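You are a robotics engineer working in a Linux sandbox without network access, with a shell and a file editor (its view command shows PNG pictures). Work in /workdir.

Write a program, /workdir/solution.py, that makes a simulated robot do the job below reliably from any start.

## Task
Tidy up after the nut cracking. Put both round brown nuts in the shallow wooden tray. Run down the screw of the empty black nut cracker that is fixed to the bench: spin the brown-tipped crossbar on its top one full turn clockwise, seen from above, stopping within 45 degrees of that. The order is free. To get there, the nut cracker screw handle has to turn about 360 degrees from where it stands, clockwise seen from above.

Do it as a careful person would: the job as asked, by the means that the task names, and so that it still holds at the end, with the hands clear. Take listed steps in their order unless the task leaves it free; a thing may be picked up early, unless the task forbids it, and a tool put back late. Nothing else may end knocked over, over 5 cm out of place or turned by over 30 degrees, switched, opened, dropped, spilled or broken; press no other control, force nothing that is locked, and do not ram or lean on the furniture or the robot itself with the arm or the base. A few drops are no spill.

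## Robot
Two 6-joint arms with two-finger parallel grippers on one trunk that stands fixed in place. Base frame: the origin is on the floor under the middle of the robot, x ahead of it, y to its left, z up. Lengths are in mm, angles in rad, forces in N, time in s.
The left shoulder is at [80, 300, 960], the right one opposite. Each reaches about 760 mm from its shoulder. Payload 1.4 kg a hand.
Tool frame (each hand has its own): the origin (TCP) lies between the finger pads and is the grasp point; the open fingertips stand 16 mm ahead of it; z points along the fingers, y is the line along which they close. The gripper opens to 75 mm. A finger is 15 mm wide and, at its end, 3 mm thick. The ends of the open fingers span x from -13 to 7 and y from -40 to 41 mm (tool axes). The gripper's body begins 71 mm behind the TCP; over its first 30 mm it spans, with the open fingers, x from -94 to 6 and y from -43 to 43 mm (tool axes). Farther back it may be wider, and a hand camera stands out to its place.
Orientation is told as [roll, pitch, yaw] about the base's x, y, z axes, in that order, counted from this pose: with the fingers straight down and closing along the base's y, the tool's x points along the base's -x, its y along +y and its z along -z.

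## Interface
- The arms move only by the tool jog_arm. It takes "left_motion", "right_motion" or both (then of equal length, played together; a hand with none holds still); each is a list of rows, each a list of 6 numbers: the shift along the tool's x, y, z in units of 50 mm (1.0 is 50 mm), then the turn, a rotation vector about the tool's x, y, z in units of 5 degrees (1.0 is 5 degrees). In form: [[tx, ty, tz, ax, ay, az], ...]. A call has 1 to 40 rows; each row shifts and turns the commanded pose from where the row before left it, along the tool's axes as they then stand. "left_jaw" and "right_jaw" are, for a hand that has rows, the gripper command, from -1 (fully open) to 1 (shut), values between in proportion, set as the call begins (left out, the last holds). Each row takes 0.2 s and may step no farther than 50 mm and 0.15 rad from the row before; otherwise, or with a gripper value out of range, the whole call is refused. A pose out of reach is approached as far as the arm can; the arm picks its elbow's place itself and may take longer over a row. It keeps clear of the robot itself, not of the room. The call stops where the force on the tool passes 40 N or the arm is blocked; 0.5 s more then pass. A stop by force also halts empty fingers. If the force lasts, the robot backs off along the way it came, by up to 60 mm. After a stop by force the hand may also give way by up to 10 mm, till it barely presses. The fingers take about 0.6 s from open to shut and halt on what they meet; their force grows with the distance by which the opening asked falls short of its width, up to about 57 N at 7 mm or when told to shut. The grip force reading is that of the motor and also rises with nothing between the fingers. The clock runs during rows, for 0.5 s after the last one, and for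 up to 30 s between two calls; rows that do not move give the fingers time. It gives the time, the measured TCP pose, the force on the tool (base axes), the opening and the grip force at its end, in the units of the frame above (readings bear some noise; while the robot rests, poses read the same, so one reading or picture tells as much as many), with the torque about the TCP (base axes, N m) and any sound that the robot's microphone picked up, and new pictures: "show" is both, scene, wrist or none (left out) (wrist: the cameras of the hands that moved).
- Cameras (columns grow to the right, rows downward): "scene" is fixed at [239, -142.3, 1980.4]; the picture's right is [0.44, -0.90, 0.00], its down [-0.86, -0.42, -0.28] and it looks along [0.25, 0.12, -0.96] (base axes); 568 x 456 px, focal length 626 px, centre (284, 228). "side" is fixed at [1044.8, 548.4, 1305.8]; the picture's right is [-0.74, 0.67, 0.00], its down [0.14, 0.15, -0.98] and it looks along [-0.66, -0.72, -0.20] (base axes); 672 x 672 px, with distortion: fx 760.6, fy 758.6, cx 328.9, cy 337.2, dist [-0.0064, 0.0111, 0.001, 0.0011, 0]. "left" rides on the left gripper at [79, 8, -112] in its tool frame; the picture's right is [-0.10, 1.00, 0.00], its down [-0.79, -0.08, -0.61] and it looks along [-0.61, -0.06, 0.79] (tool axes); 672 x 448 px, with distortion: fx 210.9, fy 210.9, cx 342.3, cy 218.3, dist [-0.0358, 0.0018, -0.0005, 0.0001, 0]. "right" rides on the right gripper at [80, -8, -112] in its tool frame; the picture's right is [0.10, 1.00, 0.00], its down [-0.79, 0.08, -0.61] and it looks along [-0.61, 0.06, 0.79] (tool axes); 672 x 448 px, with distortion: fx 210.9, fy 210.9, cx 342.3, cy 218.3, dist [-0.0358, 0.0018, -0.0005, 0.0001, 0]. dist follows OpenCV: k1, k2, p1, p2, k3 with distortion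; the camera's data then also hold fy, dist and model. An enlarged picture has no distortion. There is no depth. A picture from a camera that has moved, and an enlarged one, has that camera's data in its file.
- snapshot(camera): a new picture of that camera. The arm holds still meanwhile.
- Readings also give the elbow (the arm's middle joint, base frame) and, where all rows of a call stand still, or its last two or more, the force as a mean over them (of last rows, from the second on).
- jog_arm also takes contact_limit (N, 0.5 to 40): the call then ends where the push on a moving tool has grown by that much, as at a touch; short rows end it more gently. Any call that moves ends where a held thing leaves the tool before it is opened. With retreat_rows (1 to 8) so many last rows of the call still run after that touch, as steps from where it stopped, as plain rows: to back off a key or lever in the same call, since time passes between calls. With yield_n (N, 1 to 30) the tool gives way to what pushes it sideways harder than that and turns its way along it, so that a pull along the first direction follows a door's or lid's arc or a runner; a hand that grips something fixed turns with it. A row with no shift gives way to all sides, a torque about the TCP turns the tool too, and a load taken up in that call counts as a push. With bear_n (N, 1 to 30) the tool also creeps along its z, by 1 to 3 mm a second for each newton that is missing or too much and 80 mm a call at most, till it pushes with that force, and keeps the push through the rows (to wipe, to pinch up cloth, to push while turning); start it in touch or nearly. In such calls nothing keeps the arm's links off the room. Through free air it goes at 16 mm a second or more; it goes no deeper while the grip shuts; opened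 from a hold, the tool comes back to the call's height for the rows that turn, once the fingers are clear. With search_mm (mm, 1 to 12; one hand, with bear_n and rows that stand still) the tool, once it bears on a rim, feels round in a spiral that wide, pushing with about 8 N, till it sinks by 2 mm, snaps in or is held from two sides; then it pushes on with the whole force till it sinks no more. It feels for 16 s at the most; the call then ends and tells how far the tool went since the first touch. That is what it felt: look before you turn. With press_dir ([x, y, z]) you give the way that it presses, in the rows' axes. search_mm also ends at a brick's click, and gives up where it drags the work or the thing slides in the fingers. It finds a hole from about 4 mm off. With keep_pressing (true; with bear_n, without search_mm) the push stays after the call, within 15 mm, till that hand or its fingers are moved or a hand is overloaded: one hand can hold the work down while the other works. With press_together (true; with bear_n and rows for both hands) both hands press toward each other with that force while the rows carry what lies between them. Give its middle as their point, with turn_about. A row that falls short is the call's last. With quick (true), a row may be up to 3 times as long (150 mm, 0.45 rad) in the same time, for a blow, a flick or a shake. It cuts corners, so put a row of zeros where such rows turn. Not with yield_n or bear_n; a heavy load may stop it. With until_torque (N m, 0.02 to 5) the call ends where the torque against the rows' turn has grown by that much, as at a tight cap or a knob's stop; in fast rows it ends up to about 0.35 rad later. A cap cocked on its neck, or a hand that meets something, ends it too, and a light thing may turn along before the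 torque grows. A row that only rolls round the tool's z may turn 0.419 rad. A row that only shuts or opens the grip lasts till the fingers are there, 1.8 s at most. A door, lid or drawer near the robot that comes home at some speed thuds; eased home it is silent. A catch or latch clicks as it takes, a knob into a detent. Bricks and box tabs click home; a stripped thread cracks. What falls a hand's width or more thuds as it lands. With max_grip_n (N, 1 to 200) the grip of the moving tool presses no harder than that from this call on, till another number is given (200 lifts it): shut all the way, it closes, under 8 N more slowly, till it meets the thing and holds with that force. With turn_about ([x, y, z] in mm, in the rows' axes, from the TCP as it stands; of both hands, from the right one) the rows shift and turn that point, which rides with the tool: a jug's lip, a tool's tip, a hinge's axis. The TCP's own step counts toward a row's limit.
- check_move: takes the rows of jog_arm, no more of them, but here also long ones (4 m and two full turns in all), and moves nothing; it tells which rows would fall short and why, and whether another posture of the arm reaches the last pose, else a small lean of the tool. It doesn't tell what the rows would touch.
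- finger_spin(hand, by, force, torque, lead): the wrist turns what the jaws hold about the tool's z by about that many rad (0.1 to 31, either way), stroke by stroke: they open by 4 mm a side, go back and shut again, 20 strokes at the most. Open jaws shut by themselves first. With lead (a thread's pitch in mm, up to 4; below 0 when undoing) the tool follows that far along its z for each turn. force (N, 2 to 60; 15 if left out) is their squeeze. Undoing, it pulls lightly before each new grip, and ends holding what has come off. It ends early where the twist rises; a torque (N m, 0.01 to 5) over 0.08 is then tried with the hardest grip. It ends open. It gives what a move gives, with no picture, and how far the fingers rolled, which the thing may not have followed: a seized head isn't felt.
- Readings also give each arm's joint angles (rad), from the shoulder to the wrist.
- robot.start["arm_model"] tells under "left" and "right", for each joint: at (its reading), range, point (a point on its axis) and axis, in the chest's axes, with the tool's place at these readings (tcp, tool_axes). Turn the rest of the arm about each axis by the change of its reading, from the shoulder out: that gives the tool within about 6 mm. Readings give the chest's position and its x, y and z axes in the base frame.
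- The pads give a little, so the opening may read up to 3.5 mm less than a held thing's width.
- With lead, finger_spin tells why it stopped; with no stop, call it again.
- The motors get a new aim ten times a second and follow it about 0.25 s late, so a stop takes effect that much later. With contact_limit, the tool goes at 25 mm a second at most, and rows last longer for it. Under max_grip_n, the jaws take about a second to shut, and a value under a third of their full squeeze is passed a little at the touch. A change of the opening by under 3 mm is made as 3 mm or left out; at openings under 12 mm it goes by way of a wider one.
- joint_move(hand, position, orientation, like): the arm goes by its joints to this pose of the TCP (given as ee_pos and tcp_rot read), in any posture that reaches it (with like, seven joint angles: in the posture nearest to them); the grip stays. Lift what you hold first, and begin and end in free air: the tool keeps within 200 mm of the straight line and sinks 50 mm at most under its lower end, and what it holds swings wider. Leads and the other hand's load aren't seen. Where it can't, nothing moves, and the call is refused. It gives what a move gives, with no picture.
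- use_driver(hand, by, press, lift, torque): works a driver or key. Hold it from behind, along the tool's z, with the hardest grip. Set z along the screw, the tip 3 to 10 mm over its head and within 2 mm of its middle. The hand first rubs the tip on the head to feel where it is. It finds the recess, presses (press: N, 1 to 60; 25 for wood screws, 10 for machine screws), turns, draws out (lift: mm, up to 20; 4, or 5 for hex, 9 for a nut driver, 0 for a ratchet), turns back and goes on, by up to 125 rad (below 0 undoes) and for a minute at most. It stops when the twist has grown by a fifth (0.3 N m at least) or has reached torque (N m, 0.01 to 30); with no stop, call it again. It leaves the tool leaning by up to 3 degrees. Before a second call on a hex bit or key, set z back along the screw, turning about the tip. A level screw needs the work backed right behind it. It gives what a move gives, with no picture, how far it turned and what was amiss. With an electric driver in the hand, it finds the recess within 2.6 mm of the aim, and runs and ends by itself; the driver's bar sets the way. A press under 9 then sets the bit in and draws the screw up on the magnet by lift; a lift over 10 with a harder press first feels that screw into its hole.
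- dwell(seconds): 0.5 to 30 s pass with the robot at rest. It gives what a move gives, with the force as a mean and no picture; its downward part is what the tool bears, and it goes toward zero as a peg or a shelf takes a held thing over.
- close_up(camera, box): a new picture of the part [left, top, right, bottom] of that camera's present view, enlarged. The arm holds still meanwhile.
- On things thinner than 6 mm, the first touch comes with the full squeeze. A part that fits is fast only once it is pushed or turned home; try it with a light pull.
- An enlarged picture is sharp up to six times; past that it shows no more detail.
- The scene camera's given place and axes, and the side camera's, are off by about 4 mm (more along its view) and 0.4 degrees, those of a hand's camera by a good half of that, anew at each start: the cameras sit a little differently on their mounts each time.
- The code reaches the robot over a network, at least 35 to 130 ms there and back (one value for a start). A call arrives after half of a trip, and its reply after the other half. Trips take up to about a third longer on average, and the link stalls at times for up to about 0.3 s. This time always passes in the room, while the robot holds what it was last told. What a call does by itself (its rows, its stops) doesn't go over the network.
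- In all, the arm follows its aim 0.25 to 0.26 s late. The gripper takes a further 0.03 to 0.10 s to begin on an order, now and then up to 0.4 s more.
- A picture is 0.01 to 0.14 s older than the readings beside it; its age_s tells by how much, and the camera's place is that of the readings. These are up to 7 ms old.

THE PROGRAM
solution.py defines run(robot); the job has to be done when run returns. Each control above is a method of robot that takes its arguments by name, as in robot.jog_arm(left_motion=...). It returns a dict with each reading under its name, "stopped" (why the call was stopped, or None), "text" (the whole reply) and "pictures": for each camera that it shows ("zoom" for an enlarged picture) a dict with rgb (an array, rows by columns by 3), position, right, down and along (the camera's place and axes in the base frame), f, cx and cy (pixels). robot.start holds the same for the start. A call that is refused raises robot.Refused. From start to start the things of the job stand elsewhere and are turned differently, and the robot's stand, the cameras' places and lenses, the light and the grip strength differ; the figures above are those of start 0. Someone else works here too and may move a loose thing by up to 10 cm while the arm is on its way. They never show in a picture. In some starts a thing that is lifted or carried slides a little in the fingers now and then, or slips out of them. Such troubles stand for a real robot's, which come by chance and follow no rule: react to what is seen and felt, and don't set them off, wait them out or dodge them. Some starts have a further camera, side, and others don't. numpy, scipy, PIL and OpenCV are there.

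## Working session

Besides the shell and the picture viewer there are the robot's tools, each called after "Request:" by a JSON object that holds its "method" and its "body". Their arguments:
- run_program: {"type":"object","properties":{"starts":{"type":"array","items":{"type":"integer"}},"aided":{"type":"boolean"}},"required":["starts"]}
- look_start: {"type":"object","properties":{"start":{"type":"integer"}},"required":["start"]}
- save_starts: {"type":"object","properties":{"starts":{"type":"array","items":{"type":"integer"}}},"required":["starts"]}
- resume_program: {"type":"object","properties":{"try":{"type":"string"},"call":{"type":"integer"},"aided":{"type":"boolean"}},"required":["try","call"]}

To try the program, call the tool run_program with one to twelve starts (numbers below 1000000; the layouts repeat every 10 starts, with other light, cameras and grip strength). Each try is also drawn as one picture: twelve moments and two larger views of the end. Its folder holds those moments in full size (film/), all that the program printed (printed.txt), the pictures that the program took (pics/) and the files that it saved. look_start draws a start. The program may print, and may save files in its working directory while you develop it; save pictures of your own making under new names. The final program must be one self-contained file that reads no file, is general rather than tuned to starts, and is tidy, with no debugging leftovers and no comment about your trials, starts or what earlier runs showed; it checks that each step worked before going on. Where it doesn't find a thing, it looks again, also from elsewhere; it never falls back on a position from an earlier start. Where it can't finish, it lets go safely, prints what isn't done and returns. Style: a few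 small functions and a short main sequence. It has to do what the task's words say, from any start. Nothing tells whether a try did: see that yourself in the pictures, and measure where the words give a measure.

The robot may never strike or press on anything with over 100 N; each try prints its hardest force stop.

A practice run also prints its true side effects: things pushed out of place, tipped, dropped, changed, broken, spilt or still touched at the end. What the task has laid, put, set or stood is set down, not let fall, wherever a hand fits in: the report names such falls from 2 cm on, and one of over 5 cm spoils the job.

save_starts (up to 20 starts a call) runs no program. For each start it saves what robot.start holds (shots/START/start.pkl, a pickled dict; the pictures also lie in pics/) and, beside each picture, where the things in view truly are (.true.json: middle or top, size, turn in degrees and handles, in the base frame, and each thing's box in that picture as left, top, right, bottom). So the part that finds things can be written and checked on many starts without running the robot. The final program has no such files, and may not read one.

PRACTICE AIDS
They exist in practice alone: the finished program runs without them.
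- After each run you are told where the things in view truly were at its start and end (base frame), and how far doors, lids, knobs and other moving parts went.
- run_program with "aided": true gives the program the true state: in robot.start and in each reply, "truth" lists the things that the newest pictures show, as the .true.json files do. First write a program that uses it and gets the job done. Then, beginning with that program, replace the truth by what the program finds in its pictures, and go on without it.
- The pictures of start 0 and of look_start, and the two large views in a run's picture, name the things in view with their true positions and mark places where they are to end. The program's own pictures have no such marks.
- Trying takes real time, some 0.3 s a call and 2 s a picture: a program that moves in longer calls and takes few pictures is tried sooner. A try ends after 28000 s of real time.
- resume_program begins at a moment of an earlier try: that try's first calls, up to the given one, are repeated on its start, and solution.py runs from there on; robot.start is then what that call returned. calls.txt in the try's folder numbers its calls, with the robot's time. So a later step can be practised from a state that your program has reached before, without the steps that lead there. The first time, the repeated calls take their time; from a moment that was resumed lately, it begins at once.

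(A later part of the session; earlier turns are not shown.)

Request:
{"method": "run_program", "body": {"starts": [110,111,112,113,114,115,117,119]}}

```text
start 110: the program ran to its end; ended at 306 s after 224 calls; force stops 0; side effects: none; picture: runs/013_start110/film.png
truly, at the start (base frame, mm): macadamia nut middle [518.0, -223.0, 891.0], turned -173.0 degrees; nut tray middle [558.0, -19.0, 892.0], turned 164.0 degrees; macadamia nut middle [478.0, -125.0, 891.0], turned -121.0 degrees; nut cracker screw handle middle [636.0, -141.0, 1035.0], turned to 45.0 degrees (shut 0.0, open 900.0); nut cracker screw foot middle [636.0, -141.0, 947.0], slid to 1.0 (shut -1.0, open 21.0); inverter power switch middle [328.0, -696.0, 784.0], turned to 24.0 degrees (shut 0.0, open 24.0); meter clear key middle [432.0, -695.0, 1071.0], slid to -0.0 (shut 0.0, open 3.0); rechargeable battery middle [777.0, 70.0, 887.0], turned -140.0 degrees
truly, at the end (base frame, mm): macadamia nut middle [537.0, -15.0, 895.0], turned -171.0 degrees; nut tray middle [558.0, -17.0, 892.0], turned 164.0 degrees; macadamia nut middle [588.0, -24.0, 895.0], turned -109.0 degrees; nut cracker screw handle middle [636.0, -141.0, 1035.0], turned to 405.5 degrees (shut 0.0, open 900.0); nut cracker screw foot middle [636.0, -141.0, 939.0], slid to 9.0 (shut -1.0, open 21.0); meter clear key middle [432.0, -695.0, 1071.0], slid to -0.0 (shut 0.0, open 3.0); meter seven key middle [432.0, -695.0, 1104.0], slid to -0.0 (shut 0.0, open 3.0); meter four key middle [432.0, -695.0, 1137.0], slid to -0.0 (shut 0.0, open 3.0); meter zero key middle [407.0, -719.0, 1071.0], slid to -0.0 (shut 0.0, open 3.0); meter eight key middle [407.0, -719.0, 1104.0], slid to -0.0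 (shut 0.0, open 3.0); meter five key middle [407.0, -719.0, 1137.0], slid to -0.0 (shut 0.0, open 3.0); meter enter key middle [383.0, -743.0, 1071.0], slid to -0.0 (shut 0.0, open 3.0)
truly, parts that move: nut cracker screw handle turns from 0 (shut) to 900 (open) degrees: 45 at the start, 45 to 405.5 on the way, 405.5 at the end; nut cracker screw foot slides from -1 (shut) to 21 (open) mm: 1 at the start, 1 to 9 on the way, 9 at the end; inverter power switch turns from 0 (shut) to 24 (open) degrees: 24 at the start, 24 to 24 on the way, 24 at the end; meter clear key slides from 0 (shut) to 3 (open) mm: -0 at the start, -0 to -0 on the way, -0 at the end; meter seven key slides from 0 (shut) to 3 (open) mm: -0 at the start, -0 to -0 on the way, -0 at the end; meter zero key slides from 0 (shut) to 3 (open) mm: -0 at the start, -0 to -0 on the way, -0 at the end; meter four key slides from 0 (shut) to 3 (open) mm: -0 at the start, -0 to -0 on the way, -0 at the end; meter eight key slides from 0 (shut) to 3 (open) mm: -0 at the start, -0 to -0 on the way, -0 at the end

start 111: the program ran to its end; ended at 408 s after 284 calls; force stops 0; side effects: none; picture: runs/013_start111/film.png
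truly, at the start (base frame, mm): macadamia nut middle [631.0, -9.0, 891.0], turned 95.0 degrees; nut tray middle [683.0, 137.0, 892.0], turned -2.0 degrees; macadamia nut middle [585.0, -105.0, 891.0], turned 159.0 degrees; nut cracker screw handle middle [700.0, 0.0, 1035.0], turned to 45.0 degrees (shut 0.0, open 900.0); rechargeable battery middle [650.0, 404.0, 887.0], turned -95.0 degrees; rechargeable battery middle [650.0, 444.0, 887.0], turned -82.0 degrees; rechargeable battery middle [650.0, 484.0, 887.0], turned -96.0 degrees; empty drink can middle [570.0, 660.0, 937.0], turned 166.0 degrees; wind-up lantern switch middle [794.0, 200.0, 920.0], slid to -0.0 (shut 0.0, open 3.0); nut cracker screw foot middle [700.0, 0.0, 947.0], slid to 1.0 (shut -1.0, open 21.0); battery charger middle [820.0, 400.0, 895.0], turned -90.0 degrees; empty drink can middle [670.0, 650.0, 937.0], turned -112.0 degrees
truly, at the end (base frame, mm): macadamia nut middle [652.0, 136.0, 895.0], turned 140.0 degrees; nut tray middle [683.0, 136.0, 892.0], turned -2.0 degrees; macadamia nut middle [695.0, 132.0, 895.0], turned -180.0 degrees; nut cracker screw handle middle [700.0, 0.0, 1035.0], turned to 414.4 degrees (shut 0.0, open 900.0); rechargeable battery middle [650.0, 404.0, 887.0], turned -95.0 degrees; rechargeable battery middle [650.0, 444.0, 887.0], turned -82.0 degrees
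truly, parts that move: nut cracker screw handle turns from 0 (shut) to 900 (open) degrees: 45 at the start, 42.8 to 414.4 on the way, 414.4 at the end; wind-up lantern switch slides from 0 (shut) to 3 (open) mm: -0 at the start, -0 to -0 on the way, -0 at the end; nut cracker screw foot slides from -1 (shut) to 21 (open) mm: 1 at the start, 1 to 9.2 on the way, 9.2 at the end; wind-up lantern crank turns from 0 (shut) to 360 (open) degrees: -0 at the start, -0 to -0 on the way, -0 at the end; bottom third spares cabinet drawer slides from 0 (shut) to 125 (open) mm: 0 at the start, 0 to 0 on the way, 0 at the end; bottom second spares cabinet drawer slides from 0 (shut) to 125 (open) mm: 0 at the start, 0 to 0 on the way, 0 at the end; bottom right spares cabinet drawer slides from 0 (shut) to 125 (open) mm: 0 at the start, 0 to 0 on the way, 0 at the end; bottom left spares cabinet drawer slides from 0 (shut) to 125 (open) mm: 0 at the start, 0 to 0 on the way, 0 at the end

start 112: the program ran to its end; ended at 305 s after 228 calls; force stops 0; side effects: none; picture: runs/013_start112/film.png
truly, at the start (base frame, mm): macadamia nut middle [448.0, -114.0, 891.0], turned -96.0 degrees; nut tray middle [588.0, 35.0, 892.0], turned 59.0 degrees; macadamia nut middle [421.0, -203.0, 891.0], turned 123.0 degrees; nut cracker screw handle middle [601.0, -177.0, 1035.0], turned to 45.0 degrees (shut 0.0, open 900.0); nut cracker screw foot middle [601.0, -177.0, 947.0], slid to 1.0 (shut -1.0, open 21.0); rechargeable battery middle [751.0, 45.0, 887.0], turned -140.0 degrees; inverter power switch middle [293.0, -732.0, 784.0], turned to 24.0 degrees (shut 0.0, open 24.0); rechargeable battery middle [780.0, 73.0, 887.0], turned -127.0 degrees
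truly, at the end (base frame, mm): macadamia nut middle [595.0, 17.0, 895.0], turned -78.0 degrees; nut tray middle [587.0, 35.0, 892.0], turned 59.0 degrees; macadamia nut middle [558.0, 25.0, 895.0], turned 147.0 degrees; nut cracker screw handle middle [601.0, -177.0, 1035.0], turned to 403.4 degrees (shut 0.0, open 900.0); nut cracker screw foot middle [601.0, -177.0, 939.0], slid to 9.0 (shut -1.0, open 21.0)
truly, parts that move: nut cracker screw handle turns from 0 (shut) to 900 (open) degrees: 45 at the start, 45 to 403.4 on the way, 403.4 at the end; nut cracker screw foot slides from -1 (shut) to 21 (open) mm: 1 at the start, 1 to 9 on the way, 9 at the end; inverter power switch turns from 0 (shut) to 24 (open) degrees: 24 at the start, 24 to 24 on the way, 24 at the end; meter clear key slides from 0 (shut) to 3 (open) mm: -0 at the start, -0 to -0 on the way, -0 at the end; wind-up lantern switch slides from 0 (shut) to 3 (open) mm: -0 at the start, -0 to -0 on the way, -0 at the end; wind-up lantern crank turns from 0 (shut) to 360 (open) degrees: -0 at the start, -0 to -0 on the way, -0 at the end; bottom right spares cabinet drawer slides from 0 (shut) to 125 (open) mm: 0 at the start, 0 to 0 on the way, 0 at the end; bottom third spares cabinet drawer slides from 0 (shut) to 125 (open) mm: 0 at the start, 0 to 0 on the way, 0 at the end

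start 113: the program ran to its end; ended at 282 s after 209 calls; force stops 0; side effects: none; picture: runs/013_start113/film.png
truly, at the start (base frame, mm): macadamia nut middle [369.0, 291.0, 891.0], turned 141.0 degrees; nut tray middle [475.0, 503.0, 892.0], turned -66.0 degrees; macadamia nut middle [437.0, 255.0, 891.0], turned -136.0 degrees; nut cracker screw handle middle [500.0, 350.0, 1035.0], turned to 45.0 degrees (shut 0.0, open 900.0); inverter mute button middle [676.0, -315.0, 785.0], slid to -0.0 (shut 0.0, open 3.0); inverter power switch middle [675.0, -260.0, 784.0], turned to 24.0 degrees (shut 0.0, open 24.0); nut cracker screw foot middle [500.0, 350.0, 947.0], slid to 1.0 (shut -1.0, open 21.0); rechargeable battery middle [450.0, 671.0, 887.0], turned -95.0 degrees; rechargeable battery middle [450.0, 711.0, 887.0], turned -82.0 degrees; rechargeable battery middle [450.0, 751.0, 887.0], turned -96.0 degrees; wind-up lantern switch middle [594.0, 550.0, 920.0], slid to -0.0 (shut 0.0, open 3.0); meter enter key middle [746.0, -254.0, 1071.0], slid to -0.0 (shut 0.0, open 3.0); meter zero key middle [746.0, -220.0, 1071.0], slid to -0.0 (shut 0.0, open 3.0); meter clear key middle [746.0, -186.0, 1071.0], slid to -0.0 (shut 0.0, open 3.0); meter nine key middle [746.0, -254.0, 1104.0], slid to -0.0 (shut 0.0, open 3.0); wind-up lantern crank middle [650.0, 464.0, 990.0], turned to -0.0 degrees (shut 0.0, open 360.0)
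truly, at the end (base frame, mm): macadamia nut middle [474.0, 515.0, 895.0], turned 170.0 degrees; nut tray middle [476.0, 501.0, 892.0], turned -67.0 degrees; macadamia nut middle [505.0, 487.0, 895.0], turned 158.0 degrees; nut cracker screw handle middle [500.0, 350.0, 1035.0], turned to 402.5 degrees (shut 0.0, open 900.0); nut cracker screw foot middle [500.0, 350.0, 939.0], slid to 8.9 (shut -1.0, open 21.0); wind-up lantern crank middle [650.0, 464.0, 990.0], turned to -0.0 degrees (shut 0.0, open 360.0); wind-up lantern switch middle [594.0, 550.0, 920.0], slid to -0.0 (shut 0.0, open 3.0); rechargeable battery middle [450.0, 671.0, 887.0], turned -95.0 degrees; wind-up lantern middle [650.0, 550.0, 1002.0], turned -90.0 degrees; inverter mute button middle [676.0, -315.0, 785.0], slid to -0.0 (shut 0.0, open 3.0); inverter power switch middle [675.0, -260.0, 784.0], turned to 24.0 degrees (shut 0.0, open 24.0)
truly, parts that move: nut cracker screw handle turns from 0 (shut) to 900 (open) degrees: 45 at the start, 45 to 402.5 on the way, 402.5 at the end; inverter mute button slides from 0 (shut) to 3 (open) mm: -0 at the start, -0 to -0 on the way, -0 at the end; inverter power switch turns from 0 (shut) to 24 (open) degrees: 24 at the start, 24 to 24 on the way, 24 at the end; nut cracker screw foot slides from -1 (shut) to 21 (open) mm: 1 at the start, 1 to 8.9 on the way, 8.9 at the end; wind-up lantern switch slides from 0 (shut) to 3 (open) mm: -0 at the start, -0 to -0 on the way, -0 at the end; meter enter key slides from 0 (shut) to 3 (open) mm: -0 at the start, -0 to -0 on the way, -0 at the end; meter zero key slides from 0 (shut) to 3 (open) mm: -0 at the start, -0 to -0 on the way, -0 at the end; meter clear key slides from 0 (shut) to 3 (open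) mm: -0 at the start, -0 to -0 on the way, -0 at the end

start 114: the program ran to its end; ended at 312 s after 226 calls; force stops 0; side effects: none; picture: runs/013_start114/film.png
truly, at the start (base frame, mm): macadamia nut middle [469.0, -20.0, 891.0], turned 133.0 degrees; nut tray middle [651.0, 0.0, 892.0], turned -15.0 degrees; macadamia nut middle [475.0, -186.0, 891.0], turned -94.0 degrees; nut cracker screw handle middle [566.0, -141.0, 1035.0], turned to 45.0 degrees (shut 0.0, open 900.0); nut cracker screw foot middle [566.0, -141.0, 947.0], slid to 1.0 (shut -1.0, open 21.0); inverter power switch middle [258.0, -696.0, 784.0], turned to 24.0 degrees (shut 0.0, open 24.0); meter clear key middle [361.0, -695.0, 1071.0], slid to -0.0 (shut 0.0, open 3.0)
truly, at the end (base frame, mm): macadamia nut middle [650.0, -8.0, 895.0], turned 142.0 degrees; nut tray middle [650.0, 0.0, 892.0], turned -15.0 degrees; macadamia nut middle [606.0, 19.0, 895.0], turned -81.0 degrees; nut cracker screw handle middle [566.0, -141.0, 1035.0], turned to 402.5 degrees (shut 0.0, open 900.0); nut cracker screw foot middle [566.0, -141.0, 939.0], slid to 8.9 (shut -1.0, open 21.0); meter clear key middle [361.0, -695.0, 1071.0], slid to -0.0 (shut 0.0, open 3.0); meter seven key middle [361.0, -695.0, 1104.0], slid to -0.0 (shut 0.0, open 3.0); meter four key middle [361.0, -695.0, 1137.0], slid to -0.0 (shut 0.0, open 3.0); meter zero key middle [337.0, -719.0, 1071.0], slid to -0.0 (shut 0.0, open 3.0); meter one key middle [361.0, -695.0, 1170.0], slid to -0.0 (shut 0.0, open 3.0); meter eight key middle [337.0, -719.0, 1104.0], slid to -0.0 (shut 0.0, open 3.0); meter five key middle [337.0, -719.0, 1137.0], slid to -0.0 (shut 0.0, open 3.0);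 bottom right spares cabinet drawer middle [597.0, -407.0, 1329.0], slid to 0.0 (shut 0.0, open 125.0); meter two key middle [337.0, -719.0, 1170.0], slid to -0.0 (shut 0.0, open 3.0); meter enter key middle [313.0, -743.0, 1071.0], slid to -0.0 (shut 0.0, open 3.0); meter nine key middle [313.0, -743.0, 1104.0], slid to -0.0 (shut 0.0, open 3.0)
truly, parts that move: nut cracker screw handle turns from 0 (shut) to 900 (open) degrees: 45 at the start, 45 to 402.5 on the way, 402.5 at the end; nut cracker screw foot slides from -1 (shut) to 21 (open) mm: 1 at the start, 1 to 8.9 on the way, 8.9 at the end; inverter power switch turns from 0 (shut) to 24 (open) degrees: 24 at the start, 24 to 24 on the way, 24 at the end; meter clear key slides from 0 (shut) to 3 (open) mm: -0 at the start, -0 to -0 on the way, -0 at the end; meter seven key slides from 0 (shut) to 3 (open) mm: -0 at the start, -0 to -0 on the way, -0 at the end; meter zero key slides from 0 (shut) to 3 (open) mm: -0 at the start, -0 to -0 on the way, -0 at the end; meter four key slides from 0 (shut) to 3 (open) mm: -0 at the start, -0 to -0 on the way, -0 at the end; meter eight key slides from 0 (shut) to 3 (open) mm: -0 at the start, -0 to -0 on the way, -0 at the end

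start 115: the program ran to its end; ended at 313 s after 225 calls; force stops 0; side effects: none; picture: runs/013_start115/film.png
truly, at the start (base frame, mm): macadamia nut middle [563.0, -144.0, 891.0], turned -13.0 degrees; nut tray middle [684.0, -42.0, 892.0], turned -50.0 degrees; macadamia nut middle [502.0, -74.0, 891.0], turned -5.0 degrees; nut cracker screw handle middle [636.0, -212.0, 1035.0], turned to 45.0 degrees (shut 0.0, open 900.0); nut cracker screw foot middle [636.0, -212.0, 947.0], slid to 1.0 (shut -1.0, open 21.0)
truly, at the end (base frame, mm): macadamia nut middle [690.0, -64.0, 895.0], turned 0.0 degrees; nut tray middle [686.0, -42.0, 892.0], turned -50.0 degrees; macadamia nut middle [665.0, -24.0, 895.0], turned 3.0 degrees; nut cracker screw handle middle [636.0, -212.0, 1035.0], turned to 410.8 degrees (shut 0.0, open 900.0); nut cracker screw foot middle [636.0, -212.0, 939.0], slid to 9.1 (shut -1.0, open 21.0)
truly, parts that move: nut cracker screw handle turns from 0 (shut) to 900 (open) degrees: 45 at the start, 45 to 410.8 on the way, 410.8 at the end; nut cracker screw foot slides from -1 (shut) to 21 (open) mm: 1 at the start, 1 to 9.1 on the way, 9.1 at the end; wind-up lantern crank turns from 0 (shut) to 360 (open) degrees: -0 at the start, -0 to -0 on the way, -0 at the end; wind-up lantern switch slides from 0 (shut) to 3 (open) mm: -0 at the start, -0 to -0 on the way, -0 at the end; bottom right spares cabinet drawer slides from 0 (shut) to 125 (open) mm: 0 at the start, 0 to 0 on the way, 0 at the end; bottom third spares cabinet drawer slides from 0 (shut) to 125 (open) mm: 0 at the start, 0 to 0 on the way, 0 at the end; bottom second spares cabinet drawer slides from 0 (shut) to 125 (open) mm: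 0 at the start, 0 to 0 on the way, 0 at the end; third right spares cabinet drawer slides from 0 (shut) to 125 (open) mm: 0 at the start, 0 to 0 on the way, 0 at the end

start 117: the program ran to its end; ended at 435 s after 337 calls; force stops 0; side effects: none; picture: runs/013_start117/film.png
truly, at the start (base frame, mm): macadamia nut middle [624.0, -13.0, 891.0], turned 138.0 degrees; nut tray middle [683.0, 129.0, 892.0], turned -108.0 degrees; macadamia nut middle [650.0, -117.0, 891.0], turned -137.0 degrees; nut cracker screw handle middle [707.0, -71.0, 1035.0], turned to 45.0 degrees (shut 0.0, open 900.0); inverter power switch middle [399.0, -625.0, 784.0], turned to 24.0 degrees (shut 0.0, open 24.0); nut cracker screw foot middle [707.0, -71.0, 947.0], slid to 1.0 (shut -1.0, open 21.0); meter clear key middle [502.0, -624.0, 1071.0], slid to -0.0 (shut 0.0, open 3.0); meter zero key middle [478.0, -648.0, 1071.0], slid to -0.0 (shut 0.0, open 3.0); meter seven key middle [502.0, -624.0, 1104.0], slid to -0.0 (shut 0.0, open 3.0); meter eight key middle [478.0, -648.0, 1104.0], slid to -0.0 (shut 0.0, open 3.0); meter enter key middle [454.0, -672.0, 1071.0], slid to -0.0 (shut 0.0, open 3.0); meter four key middle [502.0, -624.0, 1137.0], slid to -0.0 (shut 0.0, open 3.0); meter nine key middle [454.0, -672.0, 1104.0], slid to -0.0 (shut 0.0, open 3.0); meter five key middle [478.0, -648.0, 1137.0], slid to -0.0 (shut 0.0, open 3.0); meter one key middle [502.0, -624.0, 1170.0], slid to -0.0 (shut 0.0, open 3.0)
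truly, at the end (base frame, mm): macadamia nut middle [689.0, 138.0, 895.0], turned 153.0 degrees; nut tray middle [684.0, 126.0, 892.0], turned -107.0 degrees; macadamia nut middle [657.0, 94.0, 895.0], turned -163.0 degrees; nut cracker screw handle middle [707.0, -71.0, 1035.0], turned to 410.1 degrees (shut 0.0, open 900.0); meter clear key middle [502.0, -624.0, 1071.0], slid to -0.0 (shut 0.0, open 3.0); meter seven key middle [502.0, -624.0, 1104.0], slid to -0.0 (shut 0.0, open 3.0); meter zero key middle [478.0, -648.0, 1071.0], slid to -0.0 (shut 0.0, open 3.0); meter four key middle [502.0, -624.0, 1137.0], slid to -0.0 (shut 0.0, open 3.0); meter eight key middle [478.0, -648.0, 1104.0], slid to -0.0 (shut 0.0, open 3.0); meter enter key middle [454.0, -672.0, 1071.0], slid to -0.0 (shut 0.0, open 3.0); meter five key middle [478.0, -648.0, 1137.0], slid to -0.0 (shut 0.0, open 3.0); meter one key middle [502.0, -624.0, 1170.0], slid to -0.0 (shut 0.0, open 3.0); meter nine key middle [454.0, -672.0, 1104.0], slid to -0.0 (shut 0.0, open 3.0); meter two key middle [478.0, -648.0, 1170.0], slid to -0.0 (shut 0.0, open 3.0); meter six key middle [454.0, -672.0, 1137.0], slid to -0.0 (shut 0.0, open 3.0); inverter power switch middle [399.0, -625.0, 784.0], turned to 24.0 degrees (shut 0.0, open 24.0)
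truly, parts that move: nut cracker screw handle turns from 0 (shut) to 900 (open) degrees: 45 at the start, 45 to 410.1 on the way, 410.1 at the end; inverter power switch turns from 0 (shut) to 24 (open) degrees: 24 at the start, 24 to 24 on the way, 24 at the end; nut cracker screw foot slides from -1 (shut) to 21 (open) mm: 1 at the start, 1 to 9.1 on the way, 9.1 at the end; meter clear key slides from 0 (shut) to 3 (open) mm: -0 at the start, -0 to -0 on the way, -0 at the end; meter zero key slides from 0 (shut) to 3 (open) mm: -0 at the start, -0 to -0 on the way, -0 at the end; meter seven key slides from 0 (shut) to 3 (open) mm: -0 at the start, -0 to -0 on the way, -0 at the end; meter eight key slides from 0 (shut) to 3 (open) mm: -0 at the start, -0 to -0 on the way, -0 at the end; meter enter key slides from 0 (shut) to 3 (open) mm: -0 at the start, -0 to -0 on the way, -0 at the end
Trying again: the fingers do not get round the nut

start 119: the program ran to its end; ended at 303 s after 204 calls; force stops 0; side effects: none; picture: runs/013_start119/film.png
truly, at the start (base frame, mm): macadamia nut middle [499.0, -102.0, 891.0], turned 28.0 degrees; nut tray middle [554.0, 14.0, 892.0], turned -86.0 degrees; macadamia nut middle [461.0, -137.0, 891.0], turned 156.0 degrees; nut cracker screw handle middle [566.0, -141.0, 1035.0], turned to 45.0 degrees (shut 0.0, open 900.0); nut cracker screw foot middle [566.0, -141.0, 947.0], slid to 1.0 (shut -1.0, open 21.0); inverter power switch middle [258.0, -696.0, 784.0], turned to 24.0 degrees (shut 0.0, open 24.0); meter clear key middle [361.0, -695.0, 1071.0], slid to -0.0 (shut 0.0, open 3.0)
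truly, at the end (base frame, mm): macadamia nut middle [500.0, -100.0, 891.0], turned 26.0 degrees; nut tray middle [545.0, 9.0, 892.0], turned -85.0 degrees; macadamia nut middle [461.0, -137.0, 891.0], turned 156.0 degrees; nut cracker screw handle middle [566.0, -141.0, 1035.0], turned to 160.9 degrees (shut 0.0, open 900.0); nut cracker screw foot middle [566.0, -141.0, 944.0], slid to 3.6 (shut -1.0, open 21.0); wind-up lantern crank middle [752.0, -167.0, 990.0], turned to -0.0 degrees (shut 0.0, open 360.0); bottom right spares cabinet drawer middle [597.0, -407.0, 1329.0], slid to 0.0 (shut 0.0, open 125.0); bottom third spares cabinet drawer middle [666.0, -338.0, 1329.0], slid to 0.0 (shut 0.0, open 125.0); meter clear key middle [361.0, -695.0, 1071.0], slid to -0.0 (shut 0.0, open 3.0); meter seven key middle [361.0, -695.0, 1104.0], slid to -0.0 (shut 0.0, open 3.0)
truly, parts that move: nut cracker screw handle turns from 0 (shut) to 900 (open) degrees: 45 at the start, 34.8 to 162.5 on the way, 160.9 at the end; nut cracker screw foot slides from -1 (shut) to 21 (open) mm: 1 at the start, 0.8 to 3.6 on the way, 3.6 at the end; inverter power switch turns from 0 (shut) to 24 (open) degrees: 24 at the start, 24 to 24 on the way, 24 at the end; meter clear key slides from 0 (shut) to 3 (open) mm: -0 at the start, -0 to -0 on the way, -0 at the end; meter seven key slides from 0 (shut) to 3 (open) mm: -0 at the start, -0 to -0 on the way, -0 at the end; meter zero key slides from 0 (shut) to 3 (open) mm: -0 at the start, -0 to -0 on the way, -0 at the end; meter four key slides from 0 (shut) to 3 (open) mm: -0 at the start, -0 to -0 on the way, -0 at the end; meter eight key slides from 0 (shut) to 3 (open) mm: -0 at the start, -0 to -0 on the way, -0 at the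 end
Trying again: something is in the nut's way
Not done: putting both nuts in the tray (the right hand was held up (67 mm short)).
Pushing again: the right hand was held up (77 mm short)
Not done: running the screw down (the hand's camera does not see the cracker).
```

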